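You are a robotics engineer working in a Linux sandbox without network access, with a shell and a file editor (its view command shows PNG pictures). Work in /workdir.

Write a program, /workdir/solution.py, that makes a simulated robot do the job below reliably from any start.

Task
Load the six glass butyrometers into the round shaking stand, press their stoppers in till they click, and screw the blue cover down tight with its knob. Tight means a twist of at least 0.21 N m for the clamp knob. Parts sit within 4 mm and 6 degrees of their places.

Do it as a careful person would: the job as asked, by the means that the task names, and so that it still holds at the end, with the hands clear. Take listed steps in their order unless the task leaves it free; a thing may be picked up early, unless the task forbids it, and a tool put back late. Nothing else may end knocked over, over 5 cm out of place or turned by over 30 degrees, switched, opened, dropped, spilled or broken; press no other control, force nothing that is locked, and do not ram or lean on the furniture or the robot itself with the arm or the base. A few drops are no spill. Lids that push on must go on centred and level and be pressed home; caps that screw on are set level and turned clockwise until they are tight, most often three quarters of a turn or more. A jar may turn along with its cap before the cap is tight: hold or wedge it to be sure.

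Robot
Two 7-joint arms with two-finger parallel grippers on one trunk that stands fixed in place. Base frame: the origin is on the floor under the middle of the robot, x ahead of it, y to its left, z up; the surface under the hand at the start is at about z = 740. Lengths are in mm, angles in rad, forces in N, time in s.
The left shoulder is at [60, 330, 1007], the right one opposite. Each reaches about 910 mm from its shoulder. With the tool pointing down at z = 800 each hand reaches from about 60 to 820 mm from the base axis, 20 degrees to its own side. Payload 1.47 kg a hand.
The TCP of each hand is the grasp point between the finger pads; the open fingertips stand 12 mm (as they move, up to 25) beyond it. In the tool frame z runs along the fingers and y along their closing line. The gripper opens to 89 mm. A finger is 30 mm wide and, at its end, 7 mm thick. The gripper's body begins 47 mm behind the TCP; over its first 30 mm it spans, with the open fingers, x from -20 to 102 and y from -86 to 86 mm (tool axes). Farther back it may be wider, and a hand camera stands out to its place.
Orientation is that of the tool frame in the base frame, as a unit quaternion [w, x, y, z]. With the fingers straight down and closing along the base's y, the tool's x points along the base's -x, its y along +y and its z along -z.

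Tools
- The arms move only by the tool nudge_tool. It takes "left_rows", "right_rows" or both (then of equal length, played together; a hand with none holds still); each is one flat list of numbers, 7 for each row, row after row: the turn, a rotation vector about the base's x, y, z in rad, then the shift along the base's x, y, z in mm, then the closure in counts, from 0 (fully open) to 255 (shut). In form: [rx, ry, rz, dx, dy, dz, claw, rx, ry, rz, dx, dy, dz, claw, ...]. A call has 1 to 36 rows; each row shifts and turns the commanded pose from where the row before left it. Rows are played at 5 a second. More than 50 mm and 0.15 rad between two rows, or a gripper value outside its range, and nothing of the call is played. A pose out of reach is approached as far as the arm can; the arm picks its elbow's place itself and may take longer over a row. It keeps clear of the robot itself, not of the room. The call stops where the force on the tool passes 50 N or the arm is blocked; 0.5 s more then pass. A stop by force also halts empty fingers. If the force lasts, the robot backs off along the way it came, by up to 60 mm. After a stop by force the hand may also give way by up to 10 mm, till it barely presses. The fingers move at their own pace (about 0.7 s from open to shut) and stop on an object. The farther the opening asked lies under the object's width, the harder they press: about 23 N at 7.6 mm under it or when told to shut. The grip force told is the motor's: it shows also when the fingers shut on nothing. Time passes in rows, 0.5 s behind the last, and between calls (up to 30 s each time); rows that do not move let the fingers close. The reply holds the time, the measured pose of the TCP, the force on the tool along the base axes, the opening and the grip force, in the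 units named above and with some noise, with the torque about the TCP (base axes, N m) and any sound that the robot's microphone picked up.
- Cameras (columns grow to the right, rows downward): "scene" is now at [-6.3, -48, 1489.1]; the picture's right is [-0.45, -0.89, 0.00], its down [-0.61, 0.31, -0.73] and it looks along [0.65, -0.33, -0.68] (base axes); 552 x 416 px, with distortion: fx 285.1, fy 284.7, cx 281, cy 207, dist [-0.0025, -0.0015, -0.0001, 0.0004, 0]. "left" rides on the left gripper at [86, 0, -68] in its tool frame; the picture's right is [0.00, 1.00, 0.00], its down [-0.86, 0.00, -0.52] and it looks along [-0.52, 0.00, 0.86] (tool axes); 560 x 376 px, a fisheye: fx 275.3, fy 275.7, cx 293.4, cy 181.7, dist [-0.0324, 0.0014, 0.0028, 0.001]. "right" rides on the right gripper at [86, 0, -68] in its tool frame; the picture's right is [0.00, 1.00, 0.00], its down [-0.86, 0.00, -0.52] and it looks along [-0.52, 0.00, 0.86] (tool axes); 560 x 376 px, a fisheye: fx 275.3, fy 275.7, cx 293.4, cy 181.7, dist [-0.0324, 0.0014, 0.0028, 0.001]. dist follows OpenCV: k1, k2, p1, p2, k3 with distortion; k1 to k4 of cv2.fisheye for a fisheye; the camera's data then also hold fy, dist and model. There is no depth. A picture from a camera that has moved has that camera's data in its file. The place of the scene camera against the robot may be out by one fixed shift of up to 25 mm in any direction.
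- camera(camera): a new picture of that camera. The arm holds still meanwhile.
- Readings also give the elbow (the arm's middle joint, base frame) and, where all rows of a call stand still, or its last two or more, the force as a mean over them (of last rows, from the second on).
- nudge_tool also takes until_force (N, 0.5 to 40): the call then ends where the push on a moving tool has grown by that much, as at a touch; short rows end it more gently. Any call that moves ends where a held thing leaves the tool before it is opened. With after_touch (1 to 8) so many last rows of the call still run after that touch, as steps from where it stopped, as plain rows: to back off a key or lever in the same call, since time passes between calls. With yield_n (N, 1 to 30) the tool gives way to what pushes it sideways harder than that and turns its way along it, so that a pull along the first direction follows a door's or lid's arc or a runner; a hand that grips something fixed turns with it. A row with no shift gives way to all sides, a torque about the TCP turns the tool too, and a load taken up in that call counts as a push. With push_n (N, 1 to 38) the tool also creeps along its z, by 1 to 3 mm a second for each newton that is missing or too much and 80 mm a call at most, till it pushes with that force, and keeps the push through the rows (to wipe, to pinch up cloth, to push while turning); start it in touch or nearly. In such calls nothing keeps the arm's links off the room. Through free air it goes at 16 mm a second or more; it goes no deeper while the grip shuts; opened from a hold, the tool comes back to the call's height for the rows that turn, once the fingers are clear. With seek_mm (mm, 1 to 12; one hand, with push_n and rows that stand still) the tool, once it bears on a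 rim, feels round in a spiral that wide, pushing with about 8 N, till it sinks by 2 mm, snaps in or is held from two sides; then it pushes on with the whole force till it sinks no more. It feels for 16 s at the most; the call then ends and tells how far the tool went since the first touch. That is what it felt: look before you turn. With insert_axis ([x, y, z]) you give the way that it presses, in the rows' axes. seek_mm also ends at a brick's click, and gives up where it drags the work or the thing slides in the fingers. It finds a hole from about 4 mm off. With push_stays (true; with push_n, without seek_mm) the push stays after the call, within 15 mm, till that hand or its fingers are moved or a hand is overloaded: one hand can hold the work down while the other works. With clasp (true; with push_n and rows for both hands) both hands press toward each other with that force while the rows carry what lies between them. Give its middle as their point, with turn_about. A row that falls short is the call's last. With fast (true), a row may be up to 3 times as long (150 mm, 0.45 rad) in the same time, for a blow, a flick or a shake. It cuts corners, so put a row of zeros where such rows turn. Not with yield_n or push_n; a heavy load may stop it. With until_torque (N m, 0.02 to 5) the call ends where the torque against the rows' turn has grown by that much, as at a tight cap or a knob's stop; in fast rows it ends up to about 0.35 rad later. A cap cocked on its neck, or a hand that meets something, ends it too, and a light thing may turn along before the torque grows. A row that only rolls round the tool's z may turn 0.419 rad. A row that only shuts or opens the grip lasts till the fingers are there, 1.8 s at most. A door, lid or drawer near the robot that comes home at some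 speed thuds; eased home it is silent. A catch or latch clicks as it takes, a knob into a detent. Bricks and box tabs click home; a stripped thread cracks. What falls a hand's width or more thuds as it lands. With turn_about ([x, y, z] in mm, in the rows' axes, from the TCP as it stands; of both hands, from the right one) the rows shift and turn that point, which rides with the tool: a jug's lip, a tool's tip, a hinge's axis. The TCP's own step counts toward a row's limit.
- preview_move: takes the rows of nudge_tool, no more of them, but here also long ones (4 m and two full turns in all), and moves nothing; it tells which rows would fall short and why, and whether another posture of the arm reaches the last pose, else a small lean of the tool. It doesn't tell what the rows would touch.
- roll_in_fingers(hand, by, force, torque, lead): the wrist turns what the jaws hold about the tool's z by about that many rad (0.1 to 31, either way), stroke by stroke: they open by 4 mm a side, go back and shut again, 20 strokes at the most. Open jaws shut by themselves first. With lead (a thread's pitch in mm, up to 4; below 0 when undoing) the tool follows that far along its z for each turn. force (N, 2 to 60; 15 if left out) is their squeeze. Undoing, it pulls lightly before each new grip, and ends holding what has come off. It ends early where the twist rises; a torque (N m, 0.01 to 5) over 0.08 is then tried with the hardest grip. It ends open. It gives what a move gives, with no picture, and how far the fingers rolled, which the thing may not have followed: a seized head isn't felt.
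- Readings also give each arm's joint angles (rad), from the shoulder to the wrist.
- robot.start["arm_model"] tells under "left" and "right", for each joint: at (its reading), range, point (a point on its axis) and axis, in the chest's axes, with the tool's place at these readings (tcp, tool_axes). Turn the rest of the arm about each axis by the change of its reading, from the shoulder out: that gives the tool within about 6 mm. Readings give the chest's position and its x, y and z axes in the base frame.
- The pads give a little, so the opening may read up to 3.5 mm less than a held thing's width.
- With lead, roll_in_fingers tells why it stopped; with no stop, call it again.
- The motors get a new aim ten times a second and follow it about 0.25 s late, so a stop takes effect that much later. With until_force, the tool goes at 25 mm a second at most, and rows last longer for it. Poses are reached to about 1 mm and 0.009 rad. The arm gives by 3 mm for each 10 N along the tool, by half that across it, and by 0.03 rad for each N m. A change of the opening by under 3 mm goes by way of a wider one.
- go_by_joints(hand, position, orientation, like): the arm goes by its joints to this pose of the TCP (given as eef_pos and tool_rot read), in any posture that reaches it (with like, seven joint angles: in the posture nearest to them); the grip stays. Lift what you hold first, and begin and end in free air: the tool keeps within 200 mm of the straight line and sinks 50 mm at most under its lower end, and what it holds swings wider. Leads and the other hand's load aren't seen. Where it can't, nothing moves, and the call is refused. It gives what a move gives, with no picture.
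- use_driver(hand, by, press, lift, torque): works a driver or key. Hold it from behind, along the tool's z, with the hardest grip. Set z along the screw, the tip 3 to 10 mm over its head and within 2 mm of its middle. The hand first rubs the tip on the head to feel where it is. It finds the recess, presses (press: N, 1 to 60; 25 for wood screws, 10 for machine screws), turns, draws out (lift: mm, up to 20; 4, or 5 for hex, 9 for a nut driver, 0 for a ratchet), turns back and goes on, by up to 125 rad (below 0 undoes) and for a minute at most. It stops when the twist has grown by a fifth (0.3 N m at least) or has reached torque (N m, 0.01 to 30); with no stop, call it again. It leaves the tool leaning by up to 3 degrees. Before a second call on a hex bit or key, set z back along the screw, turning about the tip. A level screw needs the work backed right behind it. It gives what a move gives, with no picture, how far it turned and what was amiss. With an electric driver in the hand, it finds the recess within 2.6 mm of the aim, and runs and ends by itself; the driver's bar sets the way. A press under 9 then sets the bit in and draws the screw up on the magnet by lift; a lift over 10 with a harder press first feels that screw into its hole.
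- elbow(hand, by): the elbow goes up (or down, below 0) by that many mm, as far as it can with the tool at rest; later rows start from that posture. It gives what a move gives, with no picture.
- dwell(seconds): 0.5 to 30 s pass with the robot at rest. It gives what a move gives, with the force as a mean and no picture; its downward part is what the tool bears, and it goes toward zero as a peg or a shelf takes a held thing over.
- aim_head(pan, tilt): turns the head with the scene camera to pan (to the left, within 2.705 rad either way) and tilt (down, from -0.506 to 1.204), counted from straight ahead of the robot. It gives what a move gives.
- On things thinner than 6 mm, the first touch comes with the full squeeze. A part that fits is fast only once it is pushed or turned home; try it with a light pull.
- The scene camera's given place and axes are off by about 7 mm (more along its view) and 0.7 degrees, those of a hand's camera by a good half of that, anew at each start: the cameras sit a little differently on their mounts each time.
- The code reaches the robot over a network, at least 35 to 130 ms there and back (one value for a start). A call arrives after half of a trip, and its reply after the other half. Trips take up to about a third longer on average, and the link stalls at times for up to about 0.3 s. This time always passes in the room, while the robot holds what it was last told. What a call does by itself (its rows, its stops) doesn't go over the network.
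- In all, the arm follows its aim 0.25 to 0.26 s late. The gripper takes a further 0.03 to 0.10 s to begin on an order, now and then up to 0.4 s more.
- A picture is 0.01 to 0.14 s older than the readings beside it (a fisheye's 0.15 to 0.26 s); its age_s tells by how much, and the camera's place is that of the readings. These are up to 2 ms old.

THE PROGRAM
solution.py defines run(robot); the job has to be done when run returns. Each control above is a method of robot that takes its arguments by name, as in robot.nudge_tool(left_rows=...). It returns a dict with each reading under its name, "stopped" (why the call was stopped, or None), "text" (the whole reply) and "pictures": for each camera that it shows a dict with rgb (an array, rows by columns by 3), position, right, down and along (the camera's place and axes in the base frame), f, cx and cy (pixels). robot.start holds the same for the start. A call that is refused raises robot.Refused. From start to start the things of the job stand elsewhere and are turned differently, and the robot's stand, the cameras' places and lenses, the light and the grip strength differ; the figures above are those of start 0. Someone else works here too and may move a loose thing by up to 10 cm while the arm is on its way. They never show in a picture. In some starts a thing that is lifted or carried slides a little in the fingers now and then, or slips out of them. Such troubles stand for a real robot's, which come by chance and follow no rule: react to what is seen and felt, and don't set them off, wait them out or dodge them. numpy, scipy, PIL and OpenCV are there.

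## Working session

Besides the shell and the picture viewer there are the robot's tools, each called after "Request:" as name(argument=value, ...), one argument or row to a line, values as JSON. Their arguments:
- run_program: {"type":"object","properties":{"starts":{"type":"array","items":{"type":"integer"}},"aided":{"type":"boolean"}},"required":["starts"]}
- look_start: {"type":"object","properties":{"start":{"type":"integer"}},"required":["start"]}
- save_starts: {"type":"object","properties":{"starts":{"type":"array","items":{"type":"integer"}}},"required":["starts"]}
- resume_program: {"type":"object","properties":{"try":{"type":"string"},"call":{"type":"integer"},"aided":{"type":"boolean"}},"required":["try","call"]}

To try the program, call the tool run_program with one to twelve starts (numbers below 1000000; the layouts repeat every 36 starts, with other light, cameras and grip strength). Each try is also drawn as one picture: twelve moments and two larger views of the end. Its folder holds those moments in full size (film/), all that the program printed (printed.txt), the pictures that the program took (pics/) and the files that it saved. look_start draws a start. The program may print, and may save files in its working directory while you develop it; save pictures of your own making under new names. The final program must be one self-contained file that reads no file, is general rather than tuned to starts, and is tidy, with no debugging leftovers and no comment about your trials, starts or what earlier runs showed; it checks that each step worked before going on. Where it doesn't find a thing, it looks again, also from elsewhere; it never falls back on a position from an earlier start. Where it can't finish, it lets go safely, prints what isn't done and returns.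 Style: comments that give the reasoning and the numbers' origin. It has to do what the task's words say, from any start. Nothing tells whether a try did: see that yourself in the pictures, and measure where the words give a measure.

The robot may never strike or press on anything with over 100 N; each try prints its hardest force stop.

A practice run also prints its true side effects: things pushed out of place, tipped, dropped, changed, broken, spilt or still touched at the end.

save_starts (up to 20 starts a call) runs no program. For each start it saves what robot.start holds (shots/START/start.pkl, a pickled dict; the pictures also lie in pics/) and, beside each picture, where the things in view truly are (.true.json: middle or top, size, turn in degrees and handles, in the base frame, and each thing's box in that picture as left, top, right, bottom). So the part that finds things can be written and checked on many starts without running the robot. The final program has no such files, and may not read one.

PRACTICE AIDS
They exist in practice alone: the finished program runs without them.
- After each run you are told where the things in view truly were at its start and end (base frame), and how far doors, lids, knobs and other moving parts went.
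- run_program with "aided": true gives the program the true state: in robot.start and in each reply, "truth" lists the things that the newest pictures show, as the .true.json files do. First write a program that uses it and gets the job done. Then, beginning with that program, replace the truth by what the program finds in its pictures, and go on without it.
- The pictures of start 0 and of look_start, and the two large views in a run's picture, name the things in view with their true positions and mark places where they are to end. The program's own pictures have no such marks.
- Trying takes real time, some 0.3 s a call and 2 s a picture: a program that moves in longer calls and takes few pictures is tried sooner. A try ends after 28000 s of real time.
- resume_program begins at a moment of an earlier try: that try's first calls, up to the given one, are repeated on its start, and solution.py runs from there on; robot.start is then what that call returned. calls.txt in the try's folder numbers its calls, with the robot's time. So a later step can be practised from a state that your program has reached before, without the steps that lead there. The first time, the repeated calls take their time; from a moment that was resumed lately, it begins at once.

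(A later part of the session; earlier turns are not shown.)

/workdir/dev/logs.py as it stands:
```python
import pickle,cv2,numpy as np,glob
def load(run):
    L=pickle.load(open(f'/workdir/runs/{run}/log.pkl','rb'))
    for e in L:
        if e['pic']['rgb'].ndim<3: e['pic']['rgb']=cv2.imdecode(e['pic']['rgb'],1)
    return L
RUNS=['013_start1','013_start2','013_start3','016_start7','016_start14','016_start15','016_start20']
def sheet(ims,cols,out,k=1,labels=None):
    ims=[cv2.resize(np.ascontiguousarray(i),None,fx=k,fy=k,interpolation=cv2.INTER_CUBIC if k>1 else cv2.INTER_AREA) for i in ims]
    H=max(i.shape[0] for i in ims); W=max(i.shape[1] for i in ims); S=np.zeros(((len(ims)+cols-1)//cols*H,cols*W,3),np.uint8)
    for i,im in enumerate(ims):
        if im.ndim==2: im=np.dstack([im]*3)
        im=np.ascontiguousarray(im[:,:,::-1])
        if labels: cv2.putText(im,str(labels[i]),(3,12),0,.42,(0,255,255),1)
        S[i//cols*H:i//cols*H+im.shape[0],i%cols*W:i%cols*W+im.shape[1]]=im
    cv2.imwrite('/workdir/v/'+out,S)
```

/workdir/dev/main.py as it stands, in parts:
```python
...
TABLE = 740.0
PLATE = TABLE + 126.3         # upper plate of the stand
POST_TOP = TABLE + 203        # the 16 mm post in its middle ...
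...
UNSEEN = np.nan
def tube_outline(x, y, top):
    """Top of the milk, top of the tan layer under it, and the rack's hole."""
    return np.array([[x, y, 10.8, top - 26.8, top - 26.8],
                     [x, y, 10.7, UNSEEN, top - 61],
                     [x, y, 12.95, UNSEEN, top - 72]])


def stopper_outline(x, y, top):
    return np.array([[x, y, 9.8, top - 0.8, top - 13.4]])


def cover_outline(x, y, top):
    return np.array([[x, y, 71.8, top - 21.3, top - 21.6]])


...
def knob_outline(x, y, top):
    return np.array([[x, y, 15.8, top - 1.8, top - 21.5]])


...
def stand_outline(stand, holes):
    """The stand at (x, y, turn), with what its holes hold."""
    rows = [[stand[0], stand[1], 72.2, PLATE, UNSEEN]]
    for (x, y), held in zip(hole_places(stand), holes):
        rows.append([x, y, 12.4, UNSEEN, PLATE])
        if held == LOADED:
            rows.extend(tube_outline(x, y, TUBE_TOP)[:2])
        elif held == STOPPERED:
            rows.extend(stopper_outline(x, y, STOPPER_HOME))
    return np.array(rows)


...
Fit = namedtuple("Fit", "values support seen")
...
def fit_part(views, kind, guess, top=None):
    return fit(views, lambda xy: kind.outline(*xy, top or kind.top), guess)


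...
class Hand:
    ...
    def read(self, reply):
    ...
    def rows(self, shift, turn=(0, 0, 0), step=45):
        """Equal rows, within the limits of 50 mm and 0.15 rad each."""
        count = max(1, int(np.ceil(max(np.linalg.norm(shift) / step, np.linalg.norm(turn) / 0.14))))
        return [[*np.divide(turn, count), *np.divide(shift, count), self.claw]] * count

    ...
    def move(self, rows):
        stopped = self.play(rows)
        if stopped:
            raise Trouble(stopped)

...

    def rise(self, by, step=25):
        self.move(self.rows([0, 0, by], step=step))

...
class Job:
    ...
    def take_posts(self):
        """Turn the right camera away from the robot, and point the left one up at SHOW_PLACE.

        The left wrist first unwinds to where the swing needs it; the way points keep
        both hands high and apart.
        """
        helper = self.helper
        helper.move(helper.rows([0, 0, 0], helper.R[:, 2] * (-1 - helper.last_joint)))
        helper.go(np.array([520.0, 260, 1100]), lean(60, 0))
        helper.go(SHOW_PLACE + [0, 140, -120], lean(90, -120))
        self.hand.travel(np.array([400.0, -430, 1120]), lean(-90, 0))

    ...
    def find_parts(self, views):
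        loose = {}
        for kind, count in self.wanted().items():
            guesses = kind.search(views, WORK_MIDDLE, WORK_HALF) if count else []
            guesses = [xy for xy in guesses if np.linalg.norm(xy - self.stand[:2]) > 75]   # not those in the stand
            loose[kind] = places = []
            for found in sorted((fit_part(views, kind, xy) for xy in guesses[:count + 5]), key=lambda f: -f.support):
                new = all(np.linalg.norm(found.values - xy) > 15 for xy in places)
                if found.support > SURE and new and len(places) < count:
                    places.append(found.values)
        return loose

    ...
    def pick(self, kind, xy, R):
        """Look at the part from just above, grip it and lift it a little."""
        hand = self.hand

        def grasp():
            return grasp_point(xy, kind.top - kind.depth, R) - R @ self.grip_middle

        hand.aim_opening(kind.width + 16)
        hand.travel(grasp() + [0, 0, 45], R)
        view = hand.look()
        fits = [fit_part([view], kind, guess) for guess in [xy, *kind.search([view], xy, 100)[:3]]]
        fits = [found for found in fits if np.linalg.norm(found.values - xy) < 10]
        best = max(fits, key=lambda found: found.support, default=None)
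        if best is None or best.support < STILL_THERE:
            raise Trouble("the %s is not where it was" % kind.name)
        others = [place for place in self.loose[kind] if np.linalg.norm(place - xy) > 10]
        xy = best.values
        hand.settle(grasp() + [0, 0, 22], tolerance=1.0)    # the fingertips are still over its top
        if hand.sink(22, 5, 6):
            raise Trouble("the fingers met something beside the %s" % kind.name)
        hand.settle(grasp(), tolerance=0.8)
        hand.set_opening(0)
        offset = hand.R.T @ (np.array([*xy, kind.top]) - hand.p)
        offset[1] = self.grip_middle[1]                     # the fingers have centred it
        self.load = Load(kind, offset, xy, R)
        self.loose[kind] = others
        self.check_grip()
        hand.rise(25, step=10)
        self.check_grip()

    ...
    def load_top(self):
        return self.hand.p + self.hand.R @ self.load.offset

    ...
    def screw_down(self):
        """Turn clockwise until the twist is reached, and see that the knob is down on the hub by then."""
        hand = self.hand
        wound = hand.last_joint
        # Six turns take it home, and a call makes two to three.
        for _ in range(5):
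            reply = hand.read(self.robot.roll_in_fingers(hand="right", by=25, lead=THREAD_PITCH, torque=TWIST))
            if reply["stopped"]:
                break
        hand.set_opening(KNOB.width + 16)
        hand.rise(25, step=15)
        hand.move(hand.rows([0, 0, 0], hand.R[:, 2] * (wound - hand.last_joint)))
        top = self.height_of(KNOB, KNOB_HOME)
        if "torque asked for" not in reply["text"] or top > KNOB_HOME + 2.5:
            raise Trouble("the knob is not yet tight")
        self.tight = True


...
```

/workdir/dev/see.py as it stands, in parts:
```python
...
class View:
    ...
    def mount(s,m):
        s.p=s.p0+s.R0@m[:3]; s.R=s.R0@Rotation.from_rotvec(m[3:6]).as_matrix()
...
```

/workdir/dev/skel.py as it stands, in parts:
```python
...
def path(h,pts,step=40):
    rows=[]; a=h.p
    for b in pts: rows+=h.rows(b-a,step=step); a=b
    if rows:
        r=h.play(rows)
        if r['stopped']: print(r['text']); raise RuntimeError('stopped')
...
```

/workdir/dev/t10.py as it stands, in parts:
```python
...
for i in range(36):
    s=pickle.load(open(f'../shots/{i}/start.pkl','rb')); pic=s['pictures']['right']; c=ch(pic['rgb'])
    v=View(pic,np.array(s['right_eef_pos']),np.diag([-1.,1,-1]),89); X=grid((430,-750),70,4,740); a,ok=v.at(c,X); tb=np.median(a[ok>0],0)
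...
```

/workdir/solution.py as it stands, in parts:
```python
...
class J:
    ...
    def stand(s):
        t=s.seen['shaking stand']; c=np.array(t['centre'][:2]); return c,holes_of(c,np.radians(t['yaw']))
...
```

```bash
cd /workdir; cat dev/skel.py | head -120; cat dev/summ.py
```

```text
import cv2
def Rz(d): return Rot.from_euler('z',d,degrees=True).as_matrix()
def within(p,R,m=8):
    p=np.array(p,float); u=(SHOULDER-p)*[1,1,0]; u/=np.linalg.norm(u)
    while spare_reach(p,R)<m: p+=2*u
    return p
def column(p,R,H):
    return [within([p[0],p[1],z],R) for z in np.linspace(p[2],H,int(abs(H-p[2])//45)+2)[1:]] if H>p[2]+3 else []
def path(h,pts,step=40):
    rows=[]; a=h.p
    for b in pts: rows+=h.rows(b-a,step=step); a=b
    if rows:
        r=h.play(rows)
        if r['stopped']: print(r['text']); raise RuntimeError('stopped')
def travel(h,p,R,H=1040,step=46):
    path(h,column(h.p,h.R,H),step)
    down=column(p,R,H)[::-1]+[np.array(p,float)]
    h.go(down[0],R,step=step); path(h,down[1:],step); h.go(p,R,tol=1)
def seg_gap(a,b,obs):
    d=b-a; t=np.clip((obs[:,:2]-a)@d/max(d@d,1e-9),0,1); return (np.linalg.norm(a+t[:,None]*d-obs[:,:2],axis=1)-obs[:,2]).min()
def via(a,b,obs,ok):
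    best=None; m=(a+b)/2
    for dx in range(-140,141,10):
        for dy in range(-140,141,10):
            v=m+[dx,dy]
            s=min(seg_gap(a,v,obs),seg_gap(v,b,obs),28)-.02*(np.linalg.norm(v-a)+np.linalg.norm(b-v))
            if (best is None or s>best[0]) and ok(v): best=(s,v)
    return best[1]
def cam_pose(target,az,tilt,dist,up=10):
    R=lean(az,tilt); a=np.radians(31.2-up); d=R@[-np.sin(a),0,np.cos(a)]
    return np.array(target)-dist*d-R@[86,0,-68],R
class J:
    def __init__(s,robot):
        s.r=robot; s.h=H(robot); s.l=H(robot,'left'); s.log=[]; s.seen={}
    def pic(s,tag,hand=None):
        h=hand or s.h; r=h.pic(); s.T=r['truth']
        s.log.append(dict(tag=tag,p=h.p.copy(),R=h.R.copy(),w=h.w,rp=s.h.p.copy(),rR=s.h.R.copy(),truth=r['truth'],pic={k:(cv2.imencode('.png',v)[1] if k=='rgb' else v) for k,v in r['pictures'][h.side].items()}))
        for n in ('shaking stand','stand cover','clamp knob'):
            t=truth(r,n)
            if t:
                if n in s.seen and np.linalg.norm(np.subtract(t[0]['centre'],s.seen[n]['centre']))>3 and t[0]['foot_top_z'][0]<741 and s.seen[n]['foot_top_z'][0]<741: print('MOVED',tag,n,s.seen[n]['centre'],t[0]['centre'],s.seen[n]['yaw'],t[0]['yaw'])
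                s.seen[n]=t[0]
        return r
    def near(s,name,p,r=None):
        T=[t for t in (s.T if r is None else r['truth']) if t['name']==name]
        return min(T,key=lambda t:np.linalg.norm(np.array(t['centre'])[:len(p)]-p)) if T else None
    def inhand(s,tag,name,r=None):
        h=s.h; t=s.near(name,h.p-[0,0,90*(name=='butyrometer')],r)
        if t: print('  HELD',tag,name,np.round(np.array(t['centre'])-h.p),'tilt',t['tilt'],'yaw',t['yaw'],'w',h.w,'t',h.last['t'],h.extra(h.last)[:80])
        return t
    def stand(s):
        t=s.seen['shaking stand']; c=np.array(t['centre'][:2]); return c,holes_of(c,np.radians(t['yaw']))
    def pick(s,name,xy,ztip,R,t,w,ztop):
        h=s.h
        for k in range(4):
            h.claw=claw_for(w); travel(h,tcp_for(xy,ztip,R,t)+[0,0,45],R)
            s.pic('hover '+name); th=s.near(name,xy); new=np.array(th['centre'][:2])
            if th['tilt']>8: print('TIPPED',th); raise RuntimeError('tipped')
            if np.linalg.norm(new-xy)>8: print('MOVED',name,xy,new); xy=new; continue
            xy=new; p=tcp_for(xy,ztip,R,t); h.go(p+[0,0,22],R); fine(h,np.zeros(3),p+[0,0,22],tol=1); r=h.by([0,0,-22],8); fine(h,np.zeros(3),p,tol=.8)
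            r=h.grip(255); s.inhand('grip',name,r); off=h.R.T@(np.r_[xy,ztop]-h.p)
            if h.w>10:
                r=h.by([0,0,25],10,hold=2); s.inhand('lift',name,r)
                if h.w>10: return off
            print('LOST',name); s.pic('lost')
        raise RuntimeError('pick')
    def work(s):
        h,l=s.h,s.l
        l.play(l.rows([0,0,0],np.array(s.r.start['arm_model']['left']['axis'][6])*(-1-l.q[6]))); l.go([520,260,1100],lean(60,0)); r=l.go([540,70,1070],lean(90,-120)); h.read(r); print('LEFT',l.p,l.q,r['t'],r['stopped'])
        h.go([400,-430,1120],lean(-90,0))
        R=lean(-30,31)
        for p in ([470,-470,1130],[560,-350,1130],[640,-230,1120]): h.go(p,R); s.pic('survey')
        T=[np.array(t['centre'][:2]) for t in s.log[0]['truth'] if t['name']=='butyrometer']
        S=[np.array(t['centre'][:2]) for t in s.log[2]['truth'] if t['name']=='rubber stopper']
        for az,t,d in ((-10,30,260),(45,15,270),(20,50,300),(-55,45,300),(-100,15,270),(-50,5,330)):
            c,Hs=s.stand(); p,R=cam_pose(np.r_[c,866],az,t,d); p[2]=max(p[2],1045); h.go(within(p,R),R); s.pic('calib')
        d=c-np.mean(T,0); d/=np.linalg.norm(d)
        order=sorted(range(6),key=lambda i:-Hs[i]@d); T.sort(key=lambda t:np.linalg.norm(t-c))
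        for i,k in enumerate(order):
            c,Hs=s.stand(); o=Hs[k]; full=[Hs[j] for j in order[:i]]
            B=np.vstack([stand_balls(c)]+[rod(e,11,866,936) for e in full])
            _,az,t,rm,g,a=choose(o,916,32,B,140,range(5,31,5),range(-80,61,10)); R=lean(az,t); print('TUBE',i,az,t,round(rm),round(g))
            off=s.pick('butyrometer',T[i],916,R,t,36,936)
            h.go(h.p+[0,0,115],R,step=25); s.pic('held tube'); s.inhand('up','butyrometer')
            if h.w<10: raise RuntimeError('lost')
            c,Hs=s.stand(); o=Hs[k]; z=h.p[2]; d=-(R@off)[:2]
            obs=np.array([[*c,8]]+[[*e,12] for e in [Hs[j] for j in order[:i]]+T[i+1:]])
            v=via(T[i],o,obs,lambda v:spare_reach(np.r_[v+d,z],R)>8)
            h.go(np.r_[v+d,z],R,step=25); h.go(np.r_[o+d,z],R,step=25,tol=1.); s.pic('over hole'); th=s.inhand('over','butyrometer')
            if h.w<10: raise RuntimeError('lost')
            e=np.array(th['centre'])-(h.p+h.R@off-[0,0,95])
            if np.linalg.norm(e)>2.5: print('SLID',e); off=off+h.R.T@e
            fine(h,off,np.r_[o,1072])
            h.by([0,0,-98],5,until_force=5); fine(h,off,np.r_[o,974])
            h.by([0,0,-30],3,until_force=5); r=h.by([0,0,-14],1,until_force=4); print('top',np.round(h.p+h.R@off-[*o,0],1)); s.inhand('down','butyrometer',r)
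            h.grip(claw_for(32)); h.by([0,0,50],25); s.pic('loaded')
        for i in range(6):
            c,Hs=s.stand(); o=Hs[order[i]]; B=np.vstack([stand_balls(c)]+[rod(e,11,866,950) for e in Hs if e is not o])
            _,az,t,rm,g,a=choose(o,938,32,B,60,range(10,31,5),range(-60,41,10)); R=lean(az,t)
            while spare_reach(tcp_for(S[i],761,lean(-10,t),t)+[0,0,45],lean(-10,t))<10: t+=5; R=lean(az,t)
            print('STOPPER',i,az,t)
            off=s.pick('rubber stopper',S[i],761,lean(-10,t),t,34,772)
            travel(h,np.r_[o,936+26+25]-R@off,R); s.pic('over neck'); th=s.inhand('over','rubber stopper')
            if h.w<10: raise RuntimeError('lost')
            e=np.array(th['centre'])-(h.p+h.R@off-[0,0,13])
            if np.linalg.norm(e)>2: print('SLID',e); off=off+h.R.T@e
            c,Hs=s.stand(); o=Hs[order[i]]
            fine(h,off,np.r_[o,969],tol=1.5); fine(h,off,np.r_[o,964])
            r=h.by([0,0,-24],2,until_force=8)
            if 'snap' not in r['text']:
                print('SEEK from',h.p+h.R@off); r=h.play([[0]*6+[255]]*2,push_n=12,seek_mm=4,insert_axis=[0,0,-1])
            print('top',np.round(h.p+h.R@off-[*o,0],1),'snap' in r['text'])
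            h.grip(claw_for(32)); h.by([0,0,40],25)
        p,R=cam_pose(np.r_[c,950],-20,30,210); travel(h,p,R); s.pic('stoppered')
        c,Hs=s.stand(); B=np.vstack([stand_balls(c)]+[rod(e,11,866,950) for e in Hs])
        cv=np.array(s.seen['stand cover']['centre'][:2])
        _,az,t,rm,g,a=choose(cv,751,45,B,250,range(10,56,5),range(-60,61,5)); R=lean(az,t); print('COVER',az,t,rm,g,a)
        off=s.pick('stand cover',cv,751,R,t,48,770); s.pic('held cover')
        R=lean(0,t); travel(h,np.array([540,-70,1190])-R@off,R,1060); s.pic('held cover high'); s.pic('underside',l); th=s.inhand('look','stand cover'); print('q',h.q,h.last['right_elbow'])
        Rl=h.R.copy(); dy=(s.seen['shaking stand']['yaw']-th['yaw']+15+30)%60-30-15
import pickle, json, numpy as np
for s in range(36):
    st=pickle.load(open(f'shots/{s}/start.pkl','rb'))
    T=json.load(open(f'shots/{s}/pics/000_scene.true.json'))['things']
    print(s,'L',st['left_eef_pos'],'R',st['right_eef_pos'],'head',st['head pan, tilt'],'chest',st['chest position'], len(T))
    d={}
    for t in T: d.setdefault(t['name'],[]).append(t)
    for n,l in d.items():
        print('    ',n,l[0]['size'],l[0]['foot_top_z'],l[0]['yaw'],[tuple(int(x) for x in t['centre'][:2]) for t in l])
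```

```bash
cd /workdir; python - <<'E'
import re
s=open('dev/main.py').read()
def rep(a,b,n=1):
    global s
    assert s.count(a)==n,(a,s.count(a))
    s=s.replace(a,b)
rep("PLATE = TABLE + 126.3 ","PLATE = TABLE + 126.2 ")
rep("""[[x, y, 10.8, top - 26.8, top - 26.8],
                     [x, y, 10.7, UNSEEN, top - 61],
                     [x, y, 12.95, UNSEEN, top - 72]]""","""[[x, y, 10.65, top - 27.1, top - 27.1],
                     [x, y, 10.5, UNSEEN, top - 61],
                     [x, y, 13.0, UNSEEN, top - 72.5]]""")
rep("[[x, y, 9.8, top - 0.8, top - 13.4]]","[[x, y, 10.0, top - 2, top - 13.7]]")
rep("[[x, y, 71.8, top - 21.3, top - 21.6]]","[[x, y, 71.8, top - 21, top - 21.4]]")
rep("[[x, y, 15.8, top - 1.8, top - 21.5]]","[[x, y, 15.9, top - 2.6, top - 22.8]]")
rep("stand[1], 72.2, PLATE","stand[1], 72.0, PLATE")
rep("rows.append([x, y, 12.4, UNSEEN, PLATE])","rows.append([x, y, 12.5, UNSEEN, PLATE])")
rep("guesses[:count + 5]","guesses[:count + 14]")
rep("""        fits = [fit_part([view], kind, guess) for guess in [xy, *kind.search([view], xy, 100)[:3]]]
""","""        guesses = [guess for guess in kind.search([view], xy, 100) if np.linalg.norm(guess - xy) < 10]
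        fits = [fit_part([view], kind, guess) for guess in [xy, *guesses[:2]]]
""")
open('dev/main.py','w').write(s)
E
cat > dev/wrap.py <<'E'


# ======== development wrapper (not part of the program) ========
import pickle as _pk, traceback as _tb, builtins as _bi, time as _time
np.set_printoptions(suppress=True, linewidth=200, precision=1)
_OUT = open('out.txt', 'w'); _LOG = []; _ST = dict(n=0, t=0, truth=None, depth=0, tag='')
def _say(*a):
    _bi.print('[%d %.0f]' % (_ST['n'], _ST['t']), ' ' * _ST['depth'], *a, file=_OUT); _OUT.flush()
def print(*a):
    _say('!!!', *a); _bi.print('[%d]' % _ST['n'], *a)
class _Rec:
    def __init__(s, r): s._r = r; s.start = r.start; s.Refused = r.Refused; _LOG.append(('start', {}, s.pack(r.start), ''))
    def pack(s, r):
        r = dict(r); r['pictures'] = {c: {k: (cv2.imencode('.png', v)[1] if k == 'rgb' else v) for k, v in p.items()} for c, p in (r.get('pictures') or {}).items()}
        return r
    def __getattr__(s, name):
        f = getattr(s._r, name)
        def call(**kw):
            _ST['n'] += 1
            try: r = f(**kw)
            except s.Refused as e: _say('REFUSED', name, str(e)[:200]); raise
            _ST['t'] = r.get('t', _ST['t']) or _ST['t']
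            if name == 'camera': _ST['truth'] = r.get('truth')
            _LOG.append((name, kw, s.pack(r), _ST['tag']))
            txt = r['text']; heard = [l for l in txt.split('\n') if 'heard' in l]
            if r.get('stopped') or heard or name == 'roll_in_fingers' or 'seek_mm' in kw:
                _say('   >', name, {k: v for k, v in kw.items() if 'rows' not in k}, '|', r.get('stopped'), '|', heard, 'F', r.get('right_force'), 'z', r.get('right_eef_pos'), txt.split('\n')[0][:260] if name == 'roll_in_fingers' or 'seek_mm' in kw else '')
            r = dict(r); r.pop('truth', None)
            return r
        return call
def _fmt(v):
    if isinstance(v, Kind): return v.name
    if isinstance(v, View): return 'view'
    if isinstance(v, np.ndarray) and v.shape == (3, 3): return 'R(az%.0f,t%.0f)' % (np.degrees(np.arctan2(v[1, 0], v[0, 0])), np.degrees(np.arccos(np.clip(-v[2, 2], -1, 1))))
    if isinstance(v, Fit): return 'Fit(%s %.2f %d)' % (v.values[:3], v.support, v.seen)
    if isinstance(v, (list, tuple)): return '[%d]' % len(v)
    if isinstance(v, dict): return str({_fmt(k): np.round(x).tolist() for k, x in v.items()})
    if isinstance(v, (float, np.floating)): return '%.1f' % v
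    return str(v)
_NAME = {'butyrometer': 'butyrometer', 'stopper': 'rubber stopper', 'cover': 'stand cover', 'knob': 'clamp knob'}
def _near(name, p):
    T = [t for t in (_ST['truth'] or []) if t['name'] == name]
    return min(T, key=lambda t: np.linalg.norm(np.array(t['centre'])[:len(p)] - p)) if T else None
def _trace(cls, name):
    f = getattr(cls, name)
    def g(self, *a, **k):
        _say(name, *[_fmt(x) for x in a]); _ST['depth'] += 1; old = _ST['tag']; _ST['tag'] = old + '/' + name
        try: r = f(self, *a, **k)
        finally: _ST['depth'] -= 1; _ST['tag'] = old
        extra = []
        if name in ('pick', 'measure_load', 'lower', 'thread_on', 'align', 'carry', 'carry_tube') and self.load:
            top = self.load_top(); extra = ['top', top, 'w', self.hand.opening]
            if name == 'measure_load':
                t = _near(_NAME[self.load.kind.name], top)
                if t: extra += ['TRUE', t['centre'], t['foot_top_z'], 'tilt', t['tilt'], 'yaw', t['yaw']]
        if name in ('follow_stand', 'calibrate', 'stopper_heights', 'survey'):
            extra = ['stand', self.stand[:2], '%.1f' % np.degrees(self.stand[2])]; t = _near('shaking stand', self.stand[:2])
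            if t: extra += ['TRUE', t['centre'][:2], t['yaw']]
        if name == 'calibrate': extra += [self.hand.camera.mount[:3], 1000 * self.hand.camera.mount[3:], self.grip_middle]
        if r is not None or extra: _say(' =', name, _fmt(r), *extra)
        return r
    setattr(cls, name, g)
for _n in ('survey take_posts find_stand calibrate find_parts follow_stand check_stand pick carry carry_tube measure_load lower lower_tube set_down free_hand withdraw '
           'load_tube fit_stopper press_stopper stopper_heights fit_cover thread_on height_of set_knob tighten_knob screw_down').split():
    if hasattr(Job, _n): _trace(Job, _n)
_fit = fit
def fit(views, *a, **k):
    r = _fit(views, *a, **k)
    if 'survey' not in _ST['tag']: _say('  fit', _fmt(r))
    return r
_pt = pocket_turn
def pocket_turn(*a):
    r = _pt(*a); _say('  pocket', np.degrees(r).round(2)); return r
_run = run
def run(robot):
    try: _run(_Rec(robot))
    except BaseException: _say(_tb.format_exc()); _bi.print(_tb.format_exc()[-600:])
    finally: _pk.dump(_LOG, open('log.pkl', 'wb'))
E
cat > dev/mk.sh <<'E'
cat dev/main.py dev/wrap.py $1 > solution.py; (cd /tmp; PYTHONDONTWRITEBYTECODE=1 PYTHONPATH=/workdir python -c "import solution"); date
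E
sh dev/mk.sh; cd dev; python u1.py 2>&1 | cut -c1-200 | head -40
```

```text
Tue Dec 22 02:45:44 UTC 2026
013_start1 cast [ 0.04  0.   -0.02] stand [0.64 1.25] [ 7.53  1.14 -0.31] -0.5 [6, 6, 1, 1] [6, 6, 1, 1] [1.03 3.67 2.15]
     butyrometer [0.87 0.85 0.88 0.08 0.86 0.14 0.22 0.14 0.16] [0.86 0.85 0.86 0.09 0.88 0.1  0.13 0.13 0.11]
     stopper [0.97 0.92 0.98 0.95 1.   1.   0.33] [0.98 0.93 0.93 0.96 1.   1.   0.37]
     cover [0.92 0.28] [0.93 0.27]
     knob [1.   0.53 0.37 0.27] [1.   0.56 0.31 0.32]
       hover butyrometer      0.87/0.3/4 0.83/0.3/3 0.81/0.2/2 0.77/0.3/2 0.70/0.4/3 0.78/0.2/2
       held tube              0.91/96/0.3/-0.0 0.76/162/0.3/0.1 0.83/86/0.3/0.0 0.70/209/0.4/-0.1 0.72/233/0.3/-0.1 0.64/28/0.3/-0.3
       over hole              0.70/119/0.3/-0.1 0.51/144/0.3/0.1 0.81/233/0.3/-0.1 0.68/176/0.2/-0.1 0.69/296/0.2/-0.1 0.76/325/0.3/-0.0
       loaded                 0.82/161/0.5/0.1 0.63/173/0.4/-0.0 0.71/325/0.4/-0.1 0.69/201/0.4/-0.2 0.65/383/0.3/0.1 0.69/431/0.7/0.1
       hover rubber stopper   0.91/0.8/38 0.97/0.9/23 0.94/0.9/31 0.94/0.9/15 1.00/0.9/13 0.97/0.7/6
       over neck              0.69/432/0.3/0.0 0.62/248/0.2/-0.0 0.65/424/0.7/-0.1 0.66/249/0.5/0.2 0.72/423/0.7/-0.0 0.62/389/0.6/0.1
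       stoppered              0.75/322/0.6/-0.1
       hover stand cover      0.92/1.1/1
013_start2 cast [ 0.04  0.   -0.05] stand [-0.59  1.54] [-2.57  5.65  1.36] -0.4 [6, 6, 1, 1] [6, 6, 1, 1] [1.06 3.61 2.2 ]
     butyrometer [0.95 0.93 0.9  0.83 0.08 0.9  0.89 0.15 0.21] [0.94 0.92 0.9  0.9  0.08 0.93 0.89 0.11 0.14]
     stopper [0.97 0.92 1.   1.   1.   0.93 0.37] [0.97 0.94 1.   0.96 0.99 0.95 0.38]
     cover [0.96 0.36 0.31] [0.96 0.25 0.24]
     knob [1.   0.52 0.29 0.32] [1.   0.54 0.26 0.28]
       hover butyrometer      0.85/0.2/3 0.68/0.5/3 0.86/0.2/6 0.92/0.2/4 0.85/0.4/1 0.76/0.2/6
       held tube              0.90/124/0.5/0.1 0.81/151/0.3/-0.1 0.80/185/0.4/-0.2 1.00/24/0.2/-0.0 0.77/87/0.2/-0.1 0.71/272/0.3/-0.2
       over hole              0.71/109/0.4/0.1 0.89/203/0.2/-0.1 0.73/147/0.4/-0.3 0.83/269/0.3/-0.4 0.82/291/0.5/-0.4 0.70/321/0.2/-0.3
       loaded                 0.81/144/0.5/-0.3 0.78/276/0.2/-0.1 0.82/168/0.4/-0.4 0.68/379/0.3/-0.2 0.68/398/0.2/-0.2 0.66/429/0.1/-0.1
       hover rubber stopper   1.00/1.0/41 0.97/1.1/24 0.94/1.0/32 1.00/0.9/16 1.00/1.0/16 0.91/0.7/6
       over neck              0.68/254/0.1/-0.1 0.63/415/0.4/-0.4 0.55/211/0.3/-0.4 0.55/437/0.4/-0.5 0.56/408/0.5/-0.5 0.63/395/0.3/0.0
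       stoppered              0.74/315/0.2/-0.1
       hover stand cover      0.96/1.2/1
013_start3 cast [-0.02  0.    0.  ] stand [-0.19 -1.  ] [  3.99  -0.97 -10.13] 1.05 [6, 6, 1, 1] [6, 6, 1, 1] [1.04 4.06 2.32]
     butyrometer [0.95 0.94 0.9  0.18 0.11 0.86 0.   0.14 0.13] [0.94 0.93 0.92 0.13 0.12 0.91 0.11 0.16 0.1 ]
     stopper [0.96 0.97 1.   0.95 1.   1.   0.3 ] [0.94 0.93 0.99 0.94 0.99 0.99 0.4 ]
     cover [0.95 0.35 0.23] [0.94 0.31 0.19]
     knob [1.   0.53 0.33 0.28] [1.   0.57 0.36 0.32]
       hover butyrometer      0.64/0.6/6 0.83/0.1/2 0.91/0.3/4 0.85/0.5/3 0.87/0.2/4 0.80/0.3/1
       held tube              0.87/125/0.2/0.0 0.85/160/0.4/0.1 0.89/63/0.3/0.1 0.74/38/0.4/0.2 0.79/115/0.5/-0.0 0.72/112/0.4/-0.4
       over hole              0.92/158/0.0/0.1 0.79/122/0.2/0.2 0.89/235/0.2/0.0 0.80/249/0.3/-0.2 0.78/288/0.2/0.0 0.76/317/0.2/-0.3
       loaded                 0.81/200/0.3/0.2 0.80/142/0.1/-0.1 0.73/319/0.1/-0.0 0.70/326/0.2/-0.1 0.67/393/0.4/-0.2 0.68/385/0.2/0.1
       hover rubber stopper   0.84/0.5/35 0.94/0.4/24 0.91/0.7/30 0.97/0.4/20 0.90/0.6/14 0.94/0.4/7
       over neck              0.72/278/0.3/0.3 0.65/234/0.1/-0.1 0.64/416/0.3/-0.4 0.68/230/0.3/0.1 0.71/403/0.1/-0.2 0.68/368/0.2/-0.2
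       stoppered              0.79/316/0.3/-0.2
       hover stand cover      0.86/0.7/1
016_start7 cast [-0.  0.  0.] stand [-0.33  1.25] [ 4.19  1.13 -3.2 ] -0.9 [6, 6, 1, 1] [6, 6, 1, 1] [1.05 3.68 2.15]Traceback (most recent call last):
  File "<string>", line 1, in <module>
    import solution
  File "/workdir/solution.py", line 18, in <module>
    import cv2
ModuleNotFoundError: No module named 'cv2'
```

```bash
cd /workdir; cat > dev/mk.sh <<'E'
cat dev/main.py dev/wrap.py $1 > solution.py; python -B -c "import solution"; rm -f out.txt; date
E
sh dev/mk.sh
```

```text
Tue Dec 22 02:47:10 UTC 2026
```

Request:
run_program(
  starts=[1],
  aided=true,
)

```text
start 1: the program ran to its end; ended at 16 s after 16 calls; force stops 0; side effects: none; picture: runs/017_start1/film.png
truly, at the start (base frame, mm): shaking stand middle [664.0, -402.0, 865.0], turned -121.0 degrees; butyrometer middle [502.0, -446.0, 841.0], turned -135.0 degrees; butyrometer middle [442.0, -506.0, 841.0], turned -135.0 degrees; butyrometer middle [555.0, -499.0, 841.0], turned -135.0 degrees; butyrometer middle [495.0, -559.0, 841.0], turned -135.0 degrees; butyrometer middle [608.0, -552.0, 841.0], turned -135.0 degrees; butyrometer middle [548.0, -612.0, 841.0], turned -135.0 degrees; stand cover middle [838.0, -294.0, 755.0], turned -146.0 degrees; rubber stopper middle [646.0, -172.0, 759.0], turned -135.0 degrees; rubber stopper middle [688.0, -130.0, 759.0], turned -135.0 degrees; rubber stopper middle [682.0, -209.0, 759.0], turned -135.0 degrees; rubber stopper middle [725.0, -166.0, 759.0], turned -135.0 degrees; rubber stopper middle [719.0, -246.0, 759.0], turned -135.0 degrees; rubber stopper middle [762.0, -203.0, 759.0], turned -135.0 degrees; clamp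 knob middle [818.0, -116.0, 751.0], turned -129.0 degrees
truly, at the end (base frame, mm): shaking stand middle [664.0, -402.0, 865.0], turned -121.0 degrees; butyrometer middle [502.0, -446.0, 841.0], turned -135.0 degrees; butyrometer middle [442.0, -506.0, 841.0], turned -135.0 degrees; butyrometer middle [555.0, -499.0, 841.0], turned -135.0 degrees; butyrometer middle [495.0, -559.0, 841.0], turned -135.0 degrees; butyrometer middle [608.0, -552.0, 841.0], turned -135.0 degrees; butyrometer middle [548.0, -612.0, 841.0], turned -135.0 degrees; stand cover middle [838.0, -294.0, 755.0], turned -146.0 degrees; rubber stopper middle [646.0, -172.0, 759.0], turned -135.0 degrees; rubber stopper middle [688.0, -130.0, 759.0], turned -135.0 degrees; rubber stopper middle [682.0, -209.0, 759.0], turned -135.0 degrees; rubber stopper middle [725.0, -166.0, 759.0], turned -135.0 degrees; rubber stopper middle [719.0, -246.0, 759.0], turned -135.0 degrees; rubber stopper middle [762.0, -203.0, 759.0], turned -135.0 degrees; clamp knob middle [818.0, -116.0, 751.0], turned -129.0 degrees
[2] Trouble: the left hand doesn't get to its place
[5] Trouble: the left hand doesn't get to its place
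[8] Trouble: the left hand doesn't get to its place
[11] Trouble: the left hand doesn't get to its place
[14] Trouble: the left hand doesn't get to its place
[16] Not done: 6 butyrometer(s) to put in, 6 stopper(s) to put in, 1 cover(s) to put in, 1 knob(s) to put in, the knob to tighten.
```

```bash
cd /workdir; cat runs/017_start1/out.txt | head -30; python - <<'E'
import pickle,numpy as np
L=pickle.load(open('runs/017_start1/log.pkl','rb'))
for n,kw,r,tag in L[:7]:
    print(n,[ (k,len(v)//7,np.round(v[:7],3)) for k,v in kw.items()],r['left_eef_pos'],r['left_tool_rot'],r['left_joint angles'],r['stopped'],r['text'][:200])
print(L[0][2]['arm_model']['left'])
E
```

```text
[0 0]  survey
[0 0]   take_posts
[2 3]  !!! Trouble: the left hand doesn't get to its place
[2 3]  free_hand
[3 4]  survey
[3 4]   take_posts
[5 6]  !!! Trouble: the left hand doesn't get to its place
[5 6]  free_hand
[6 7]  survey
[6 7]   take_posts
[8 9]  !!! Trouble: the left hand doesn't get to its place
[8 9]  free_hand
[9 10]  survey
[9 10]   take_posts
[11 11]  !!! Trouble: the left hand doesn't get to its place
[11 11]  free_hand
[12 12]  survey
[12 12]   take_posts
[14 14]  !!! Trouble: the left hand doesn't get to its place
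[14 14]  free_hand
[15 15]  withdraw
[16 16]  !!! Not done: 6 butyrometer(s) to put in, 6 stopper(s) to put in, 1 cover(s) to put in, 1 knob(s) to put in, the knob to tighten.
start [] [344.6, 402.4, 1138.0] [0.0, 0.0, 1.0, 0.0] [1.475, -1.211, -0.648, 1.977, -0.74, 2.149, -2.388] None t: 0.0
left_eef_pos: [344.6, 402.4, 1138.0]
left_tool_rot: [0.0, 0.0, 1.0, 0.0]
left_force: [-0.2, 0.3, 0.1]
left_torque: [-0.03, 0.01, 0.01]
left_grip_width: 89.0
left_grip_force: 0.0
left_joint angl
nudge_tool [('left_rows', 10, array([ 0.   ,  0.   , -0.139,  0.   ,  0.   ,  0.   ,  0.   ]))] [345.3, 402.7, 1137.4] [0.003, 0.598, 0.801, -0.002] [2.22, -1.595, -0.314, 1.854, -0.906, 2.733, -3.061] None t: 2.6
left_eef_pos: [345.3, 402.7, 1137.4]
left_tool_rot: [0.003, 0.598, 0.801, -0.002]
left_force: [0.7, -0.5, -1.3]
left_torque: [0.03, 0.02, 0.03]
left_grip_width: 89.0
left_grip_force: 0.0
left_j
nudge_tool [('left_rows', 6, array([ 1.0000e-03, -0.0000e+00, -1.3500e-01,  2.9117e+01, -2.3783e+01,
       -6.2330e+00,  0.0000e+00]))] [345.0, 402.8, 1137.6] [0.002, 0.598, 0.802, -0.001] [2.218, -1.593, -0.316, 1.854, -0.906, 2.733, -3.061] None t: 3.3
left_eef_pos: [345.0, 402.8, 1137.6]
left_tool_rot: [0.002, 0.598, 0.802, -0.001]
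left_force: [-0.1, 0.3, -0.2]
left_torque: [-0.01, 0.05, 0.0]
left_grip_width: 89.0
left_grip_force: 0.1
left_j
nudge_tool [('right_rows', 3, array([0., 0., 0., 0., 0., 0., 0.]))] [344.8, 403.0, 1137.6] [0.002, 0.598, 0.802, -0.001] [2.218, -1.593, -0.314, 1.854, -0.904, 2.733, -3.061] None t: 4.5
left_eef_pos: [344.8, 403.0, 1137.6]
left_tool_rot: [0.002, 0.598, 0.802, -0.001]
left_force: [0.4, 0.4, -0.4]
left_torque: [-0.05, 0.01, -0.04]
left_grip_width: 89.0
left_grip_force: 0.1
left_
nudge_tool [('left_rows', 15, array([ 0.   , -0.001, -0.137,  0.   ,  0.   ,  0.   ,  0.   ]))] [344.8, 402.9, 1137.6] [0.002, 0.598, 0.802, -0.001] [2.218, -1.593, -0.314, 1.854, -0.904, 2.733, -3.061] None t: 5.2
left_eef_pos: [344.8, 402.9, 1137.6]
left_tool_rot: [0.002, 0.598, 0.802, -0.001]
left_force: [-0.5, 0.1, -0.3]
left_torque: [0.0, 0.0, -0.01]
left_grip_width: 89.0
left_grip_force: 0.1
left_jo
nudge_tool [('left_rows', 6, array([ 1.0000e-03,  0.0000e+00, -1.3500e-01,  2.9200e+01, -2.3817e+01,
       -6.2670e+00,  0.0000e+00]))] [346.1, 402.5, 1137.6] [0.002, 0.601, 0.799, -0.002] [2.224, -1.593, -0.314, 1.85, -0.909, 2.735, -3.068] None t: 5.9
left_eef_pos: [346.1, 402.5, 1137.6]
left_tool_rot: [0.002, 0.601, 0.799, -0.002]
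left_force: [-0.1, 0.0, 0.0]
left_torque: [-0.03, 0.02, 0.0]
left_grip_width: 89.0
left_grip_force: 0.1
left_jo
nudge_tool [('right_rows', 3, array([0., 0., 0., 0., 0., 0., 0.]))] [346.1, 402.5, 1137.6] [0.002, 0.601, 0.799, -0.002] [2.224, -1.593, -0.314, 1.85, -0.909, 2.735, -3.068] None t: 7.1
left_eef_pos: [346.1, 402.5, 1137.6]
left_tool_rot: [0.002, 0.601, 0.799, -0.002]
left_force: [-0.6, -0.2, 0.2]
left_torque: [0.02, -0.02, 0.0]
left_grip_width: 89.0
left_grip_force: 0.0
left_j
{'at': [1.47515, -1.21056, -0.64699, 1.97798, -0.73985, 2.1485, -2.38831], 'range': [[-3.05433, 3.05433], [-2.02458, 2.05949], [-3.05433, 3.05433], [-0.05236, 3.15905], [-3.05433, 3.05433], [-1.65806, 3.10669], [-3.05433, 3.05433]], 'point': [[60.0, 330.0, 0.0], [60.0, 330.0, 0.0], [33.8, 602.9, 103.3], [66.7, 591.3, 142.5], [288.9, 454.5, 377.5], [288.9, 454.5, 377.5], [344.4, 402.6, 280.5]], 'axis': [[0.0, 0.0, -1.0], [0.9954, 0.0955, 0.0], [0.0893, -0.9316, -0.3524], [0.7739, 0.2876, -0.5642], [-0.6111, 0.5731, -0.5461], [0.6837, 0.7298, 0.0008], [-0.0006, -0.0005, 1.0]], 'slides': [False, False, False, False, False, False, False], 'tcp': [344.5, 402.6, 130.7], 'tool_axes': [[-1.0, -0.0004, -0.0006], [-0.0004, 1.0, 0.0005], [0.0006, 0.0005, -1.0]]}
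```

```bash
cd /workdir; python - <<'E'
s=open('dev/main.py').read()
def rep(a,b,n=1):
    global s
    assert s.count(a)==n,(a,s.count(a))
    s=s.replace(a,b)
rep("""        helper.move(helper.rows([0, 0, 0], helper.R[:, 2] * (-1 - helper.last_joint)))
""","""        helper.wind_to(-1)
""")
rep("""        hand.move(hand.rows([0, 0, 0], hand.R[:, 2] * (wound - hand.last_joint)))
""","""        hand.wind_to(wound)
""")
rep("""    def rise(self, by, step=25):""","""    def wind_to(self, angle):
        \"\"\"Roll the tool until the last joint, which counts against the tool's z, reads this angle.\"\"\"
        self.move(self.rows([0, 0, 0], self.R[:, 2] * (self.last_joint - angle)))

    def rise(self, by, step=25):""")
open('dev/main.py','w').write(s)
import pickle,numpy as np
print([ (np.round(pickle.load(open(f'shots/{i}/start.pkl','rb'))['arm_model'][h]['axis'][6][2],2)) for i in range(0,36,5) for h in ('left','right')])
E
sh dev/mk.sh
```

```text
[np.float64(1.0), np.float64(-1.0), np.float64(1.0), np.float64(-1.0), np.float64(1.0), np.float64(-1.0), np.float64(1.0), np.float64(-1.0), np.float64(1.0), np.float64(-1.0), np.float64(1.0), np.float64(-1.0), np.float64(1.0), np.float64(-1.0), np.float64(1.0), np.float64(-1.0)]
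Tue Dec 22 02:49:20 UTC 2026
```

Request:
run_program(
  starts=[1],
  aided=true,
)

```text
start 1: the program ran to its end; ended at 672 s after 518 calls; force stops 0; side effects: none; picture: runs/018_start1/film.png
truly, at the start (base frame, mm): shaking stand middle [664.0, -402.0, 865.0], turned -121.0 degrees; butyrometer middle [502.0, -446.0, 841.0], turned -135.0 degrees; butyrometer middle [442.0, -506.0, 841.0], turned -135.0 degrees; butyrometer middle [555.0, -499.0, 841.0], turned -135.0 degrees; butyrometer middle [495.0, -559.0, 841.0], turned -135.0 degrees; butyrometer middle [608.0, -552.0, 841.0], turned -135.0 degrees; butyrometer middle [548.0, -612.0, 841.0], turned -135.0 degrees; stand cover middle [838.0, -294.0, 755.0], turned -146.0 degrees; rubber stopper middle [646.0, -172.0, 759.0], turned -135.0 degrees; rubber stopper middle [688.0, -130.0, 759.0], turned -135.0 degrees; rubber stopper middle [682.0, -209.0, 759.0], turned -135.0 degrees; rubber stopper middle [725.0, -166.0, 759.0], turned -135.0 degrees; rubber stopper middle [719.0, -246.0, 759.0], turned -135.0 degrees; rubber stopper middle [762.0, -203.0, 759.0], turned -135.0 degrees; clamp knob middle [818.0, -116.0, 751.0], turned -129.0 degrees
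truly, at the end (base frame, mm): shaking stand middle [664.0, -402.0, 865.0], turned -121.0 degrees; butyrometer middle [640.0, -355.0, 841.0], turned -124.0 degrees; butyrometer middle [637.0, -446.0, 841.0], turned -110.0 degrees; butyrometer middle [691.0, -357.0, 841.0], turned -75.0 degrees; butyrometer middle [690.0, -447.0, 841.0], turned -175.0 degrees; butyrometer middle [717.0, -402.0, 841.0], turned -125.0 degrees; butyrometer middle [613.0, -401.0, 841.0], turned -175.0 degrees; stand cover middle [835.0, -291.0, 755.0], turned -149.0 degrees; rubber stopper middle [637.0, -446.0, 937.0], turned -115.0 degrees; rubber stopper middle [613.0, -401.0, 937.0], turned -176.0 degrees; rubber stopper middle [690.0, -447.0, 937.0], turned 175.0 degrees; rubber stopper middle [640.0, -356.0, 937.0], turned -135.0 degrees; rubber stopper middle [717.0, -402.0, 937.0], turned -145.0 degrees; rubber stopper middle [691.0, -357.0, 937.0], turned -175.0 degrees; clamp knob middle [818.0, -116.0, 751.0], turned -129.0 degrees
[340] Trouble: the pockets under the cover can't be made out
[382] Trouble: the pockets under the cover can't be made out
[424] Trouble: the pockets under the cover can't be made out
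[465] Trouble: the pockets under the cover can't be made out
[505] Trouble: the pockets under the cover can't be made out
[518] Not done: 1 cover(s) to put in, 1 knob(s) to put in, the knob to tighten.
```

```bash
cd /workdir; cut -c1-220 runs/018_start1/out.txt | sed -n '1,62p'; echo ...; grep -n "fit_cover" runs/018_start1/out.txt | head -2; awk '/fit_cover/{c++} c==1' runs/018_start1/out.txt | cut -c1-220 | head -60
```

```text
[0 0]  survey
[0 0]   take_posts
[14 23]   find_stand [3]
[14 23]    = find_stand [ 668.2 -391.3   -0. ]
[14 23]   calibrate [3]
[34 46]    find_parts [9]
[34 46]     = find_parts {'butyrometer': [[548.0, -611.0], [442.0, -505.0], [609.0, -551.0], [495.0, -558.0], [503.0, -445.0], [556.0, -498.0]], 'stopper': [[688.0, -129.0], [762.0, -202.0], [725.0, -165.0], [719.0, -244
[34 46]    = calibrate [9] stand [ 664.7 -400.8] -1.1 TRUE [664.0, -402.0] -121.0 [ 7.6  0.9 -0.3] [5.4 3.8 4.7] [ 0.  -0.4  0. ]
[34 46]   find_parts [9]
[34 46]    = find_parts {'butyrometer': [[495.0, -558.0], [549.0, -611.0], [443.0, -505.0], [609.0, -551.0], [503.0, -445.0], [556.0, -498.0]], 'stopper': [[725.0, -165.0], [762.0, -202.0], [688.0, -129.0], [720.0, -244.
[34 46]   = survey None stand [ 664.7 -400.8] -1.1 TRUE [664.0, -402.0] -121.0
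[34 46]  load_tube
[34 46]   pick butyrometer [ 555.7 -497.7] R(az-20,t10)
[39 57]      fit Fit([ 555.6 -498. ] 0.87 60)
[39 57]      fit Fit([ 555.6 -498. ] 0.87 60)
[43 62]    = pick None top [ 555.6 -497.4  961.1] w 17.1
[46 64]   check_stand view
[46 64]      fit Fit([ 664.7 -400.7   -0. ] 0.73 140)
[46 64]   carry_tube [ 691.6 -356.3] R(az40,t10)
[48 68]    = carry_tube None top [ 691.8 -356.5 1071.6] w 17.1
[50 69]   follow_stand view
[50 69]      fit Fit([ 664.9 -400.5   -0. ] 0.72 118)
[50 69]    = follow_stand None stand [ 664.9 -400.5] -1.0 TRUE [664.0, -402.0] -121.0
[50 69]   lower_tube [ 691.8 -356. ]
[51 70]    lower 974.0 5 5
[52 74]     = lower False top [ 692.2 -356.1  974.8] w 17.1
[52 74]    lower 944.0 3 5
[53 77]     = lower False top [ 692.3 -356.3  943.4] w 17.1
[53 77]    lower 930.0 1 4
[54 80]        > nudge_tool {'until_force': 4} | stopped in row 13 (right hand): the force on the tool changed by as much as was asked; the commanded pose now lies on the row's line, as far along as the tool got | [] F [
[54 80]     = lower True top [ 692.2 -356.8  936.1] w 17.1
[54 80]    = lower_tube 0.1
[56 82]  load_tube
[56 82]   pick butyrometer [ 608.7 -550.8] R(az-20,t10)
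[62 90]      fit Fit([ 608.3 -551. ] 0.78 60)
[62 90]      fit Fit([ 608.3 -551. ] 0.78 60)
[67 96]    = pick None top [ 608.1 -550.8  960.8] w 17.2
[70 98]   check_stand view
[70 98]      fit Fit([ 664.6 -400.6   -0. ] 0.76 160)
[70 98]   carry_tube [ 716.9 -401.5] R(az-10,t10)
[72 101]    = carry_tube None top [ 717.2 -400.8 1071.8] w 17.2
[74 102]   follow_stand view
[74 102]      fit Fit([ 665.2 -400.5   -0. ] 0.55 138)
[74 102]    = follow_stand None stand [ 665.2 -400.5] -1.4 TRUE [664.0, -402.0] -121.0
[74 102]   lower_tube [ 717.2 -401.8]
[80 107]    lower 974.0 5 5
[81 111]     = lower False top [ 716.9 -402.4  974.1] w 17.2
[82 112]    lower 944.0 3 5
[83 115]     = lower False top [ 716.9 -401.5  944.3] w 17.2
[83 115]    lower 930.0 1 4
[84 118]        > nudge_tool {'until_force': 4} | stopped in row 13 (right hand): the force on the tool changed by as much as was asked; the commanded pose now lies on the row's line, as far along as the tool got | [] F 
[84 118]     = lower True top [ 716.8 -401.7  936. ] w 17.2
[84 118]    = lower_tube 0.0
[86 120]  load_tube
[86 120]   pick butyrometer [ 502.6 -444.8] R(az-20,t5)
[92 126]      fit Fit([ 502.3 -445.1] 0.82 61)
[92 126]      fit Fit([ 502.3 -445.1] 0.82 61)
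[96 130]    = pick None top [ 501.9 -444.1  960.6] w 17.0
[99 133]   check_stand view
[99 133]      fit Fit([ 665.2 -400.5   -0. ] 0.77 100)
[99 133]   carry_tube [ 640.3 -354.9] R(az-10,t5)
[101 136]    = carry_tube None top [ 640.6 -353.9 1071.7] w 17.0
...
241:[314 402]  fit_cover
274:[360 455]  fit_cover
[314 402]  fit_cover
[314 402]   stopper_heights
[323 412]      fit Fit([ 665. -401.   -0.] 0.71 606)
[323 412]      fit Fit([ 716.7 -401.8  950.9] 0.93 46)
[323 412]      fit Fit([ 691.5 -356.3  951. ] 0.89 45)
[323 412]      fit Fit([ 639.8 -355.3  951. ] 0.96 47)
[323 412]      fit Fit([ 613.4 -400.4  950.2] 0.88 49)
[323 412]      fit Fit([ 637.2 -445.5  950.5] 0.84 49)
[323 412]      fit Fit([ 690.1 -446.9  950.9] 0.90 48)
[323 412]    = stopper_heights [950.9 951.  951.  950.2 950.5 950.9] stand [ 665. -401.] -0.9 TRUE [664.0, -402.0] -121.0
[323 412]   pick cover [ 838.5 -292.5] R(az-40,t50)
[328 418]      fit Fit([ 837.5 -293.4] 0.92 83)
[328 418]      fit Fit([ 837.5 -293.4] 0.92 83)
[334 424]    = pick None top [ 836.9 -293.6  794.9] w 30.3
[334 424]   carry [ 540.  -70. 1190.] 1190.0 R(az0,t50) 1060.0
[336 428]    = carry None top [ 540.2  -70.8 1191.9] w 30.3
[338 430]   measure_load view
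[338 430]      fit Fit([ 540.2  -70.9 1191.6] 0.93 73)
[338 430]    = measure_load True top [ 540.2  -70.9 1191.6] w 30.3 TRUE [541.0, -71.0, 1177.0] [1162.0, 1192.0] tilt 0 yaw -107.0
[340 431]  !!! Trouble: the pockets under the cover can't be made out
[340 431]  free_hand
[340 431]   set_down [ 837.5 -293.4] R(az-40,t50)
[341 432]    carry [ 837.5 -293.4] 790.0 R(az-40,t50) 1060.0
[344 437]     = carry None top [ 837.9 -293.7  790.7] w 30.3
[345 437]    lower 764.0 1.5 3
[346 441]        > nudge_tool {'until_force': 3} | stopped in row 14 (right hand): the force on the tool changed by as much as was asked; the commanded pose now lies on the row's line, as far along as the tool got | [] F
[346 441]     = lower True top [ 836.7 -292.9  770. ] w 30.3
[349 444]  survey
[360 455]   find_stand [3]
[360 455]    = find_stand [ 664.9 -400.7   -0. ]
[360 455]   find_parts [3]
[360 455]    = find_parts {'butyrometer': [], 'stopper': [], 'cover': [[838.0, -292.0]], 'knob': [[819.0, -114.0]]}
[360 455]   = survey None stand [ 664.9 -400.7] -1.1 TRUE [664.0, -402.0] -121.0
```

```bash
cd /workdir; cat > dev/rp.py <<'E'
# helpers to read the wrapper's logs
import pickle,cv2,numpy as np,sys,glob
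sys.path.insert(0,'/workdir/dev')
from logs import sheet
from scipy.spatial.transform import Rotation
np.set_printoptions(suppress=True,linewidth=220,precision=2)
def rawlog(run):
    L=pickle.load(open(f'/workdir/runs/{run}/log.pkl','rb'))
    for n,kw,r,tag in L:
        for p in r['pictures'].values(): p['rgb']=cv2.imdecode(p['rgb'],1)
    return L
def shots(run):
    L=rawlog(run); out=[]; last=None
    for i,(n,kw,r,tag) in enumerate(L):
        if n=='camera':
            s=kw['camera']; w,x,y,z=last[s+'_tool_rot']; w2,x2,y2,z2=last['right_tool_rot']
            out.append(dict(i=i,tag=tag,side=s,pic=r['pictures'][s],p=np.array(last[s+'_eef_pos']),R=Rotation.from_quat([x,y,z,w]).as_matrix(),w=last[s+'_grip_width'],truth=r.get('truth'),rp=np.array(last['right_eef_pos']),rR=Rotation.from_quat([x2,y2,z2,w2]).as_matrix()))
        else: last=r
    return out
E
cd dev; python - <<'E'
from rp import *
S=[s for s in shots('018_start1') if s['side']=='left']
sheet([s['pic']['rgb'] for s in S[:2]],2,'a.png',1.5)
for s in S: print(s['i'],s['p'],s['pic']['position'],[ (t['centre'],t['yaw'],t['tilt']) for t in s['truth'] if t['name']=='stand cover'])
E
```

```text
340 [ 538.7   69.3 1069.1] [538.9  85.3 960.7] [([541.0, -71.0, 1177.0], -107.0, 0)]
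382 [ 538.9   69.3 1069.1] [539.   85.3 960.7] [([541.0, -70.0, 1174.0], -107.0, 0)]
424 [ 538.8   69.3 1069.1] [539.   85.2 960.7] [([541.0, -70.0, 1174.0], -108.0, 0)]
465 [ 538.8   69.3 1069.1] [539.   85.2 960.7] [([541.0, -68.0, 1176.0], -109.0, 0)]
505 [ 538.9   69.  1069.4] [539.   85.2 960.7] [([540.0, -69.0, 1174.0], -109.0, 0)]
```

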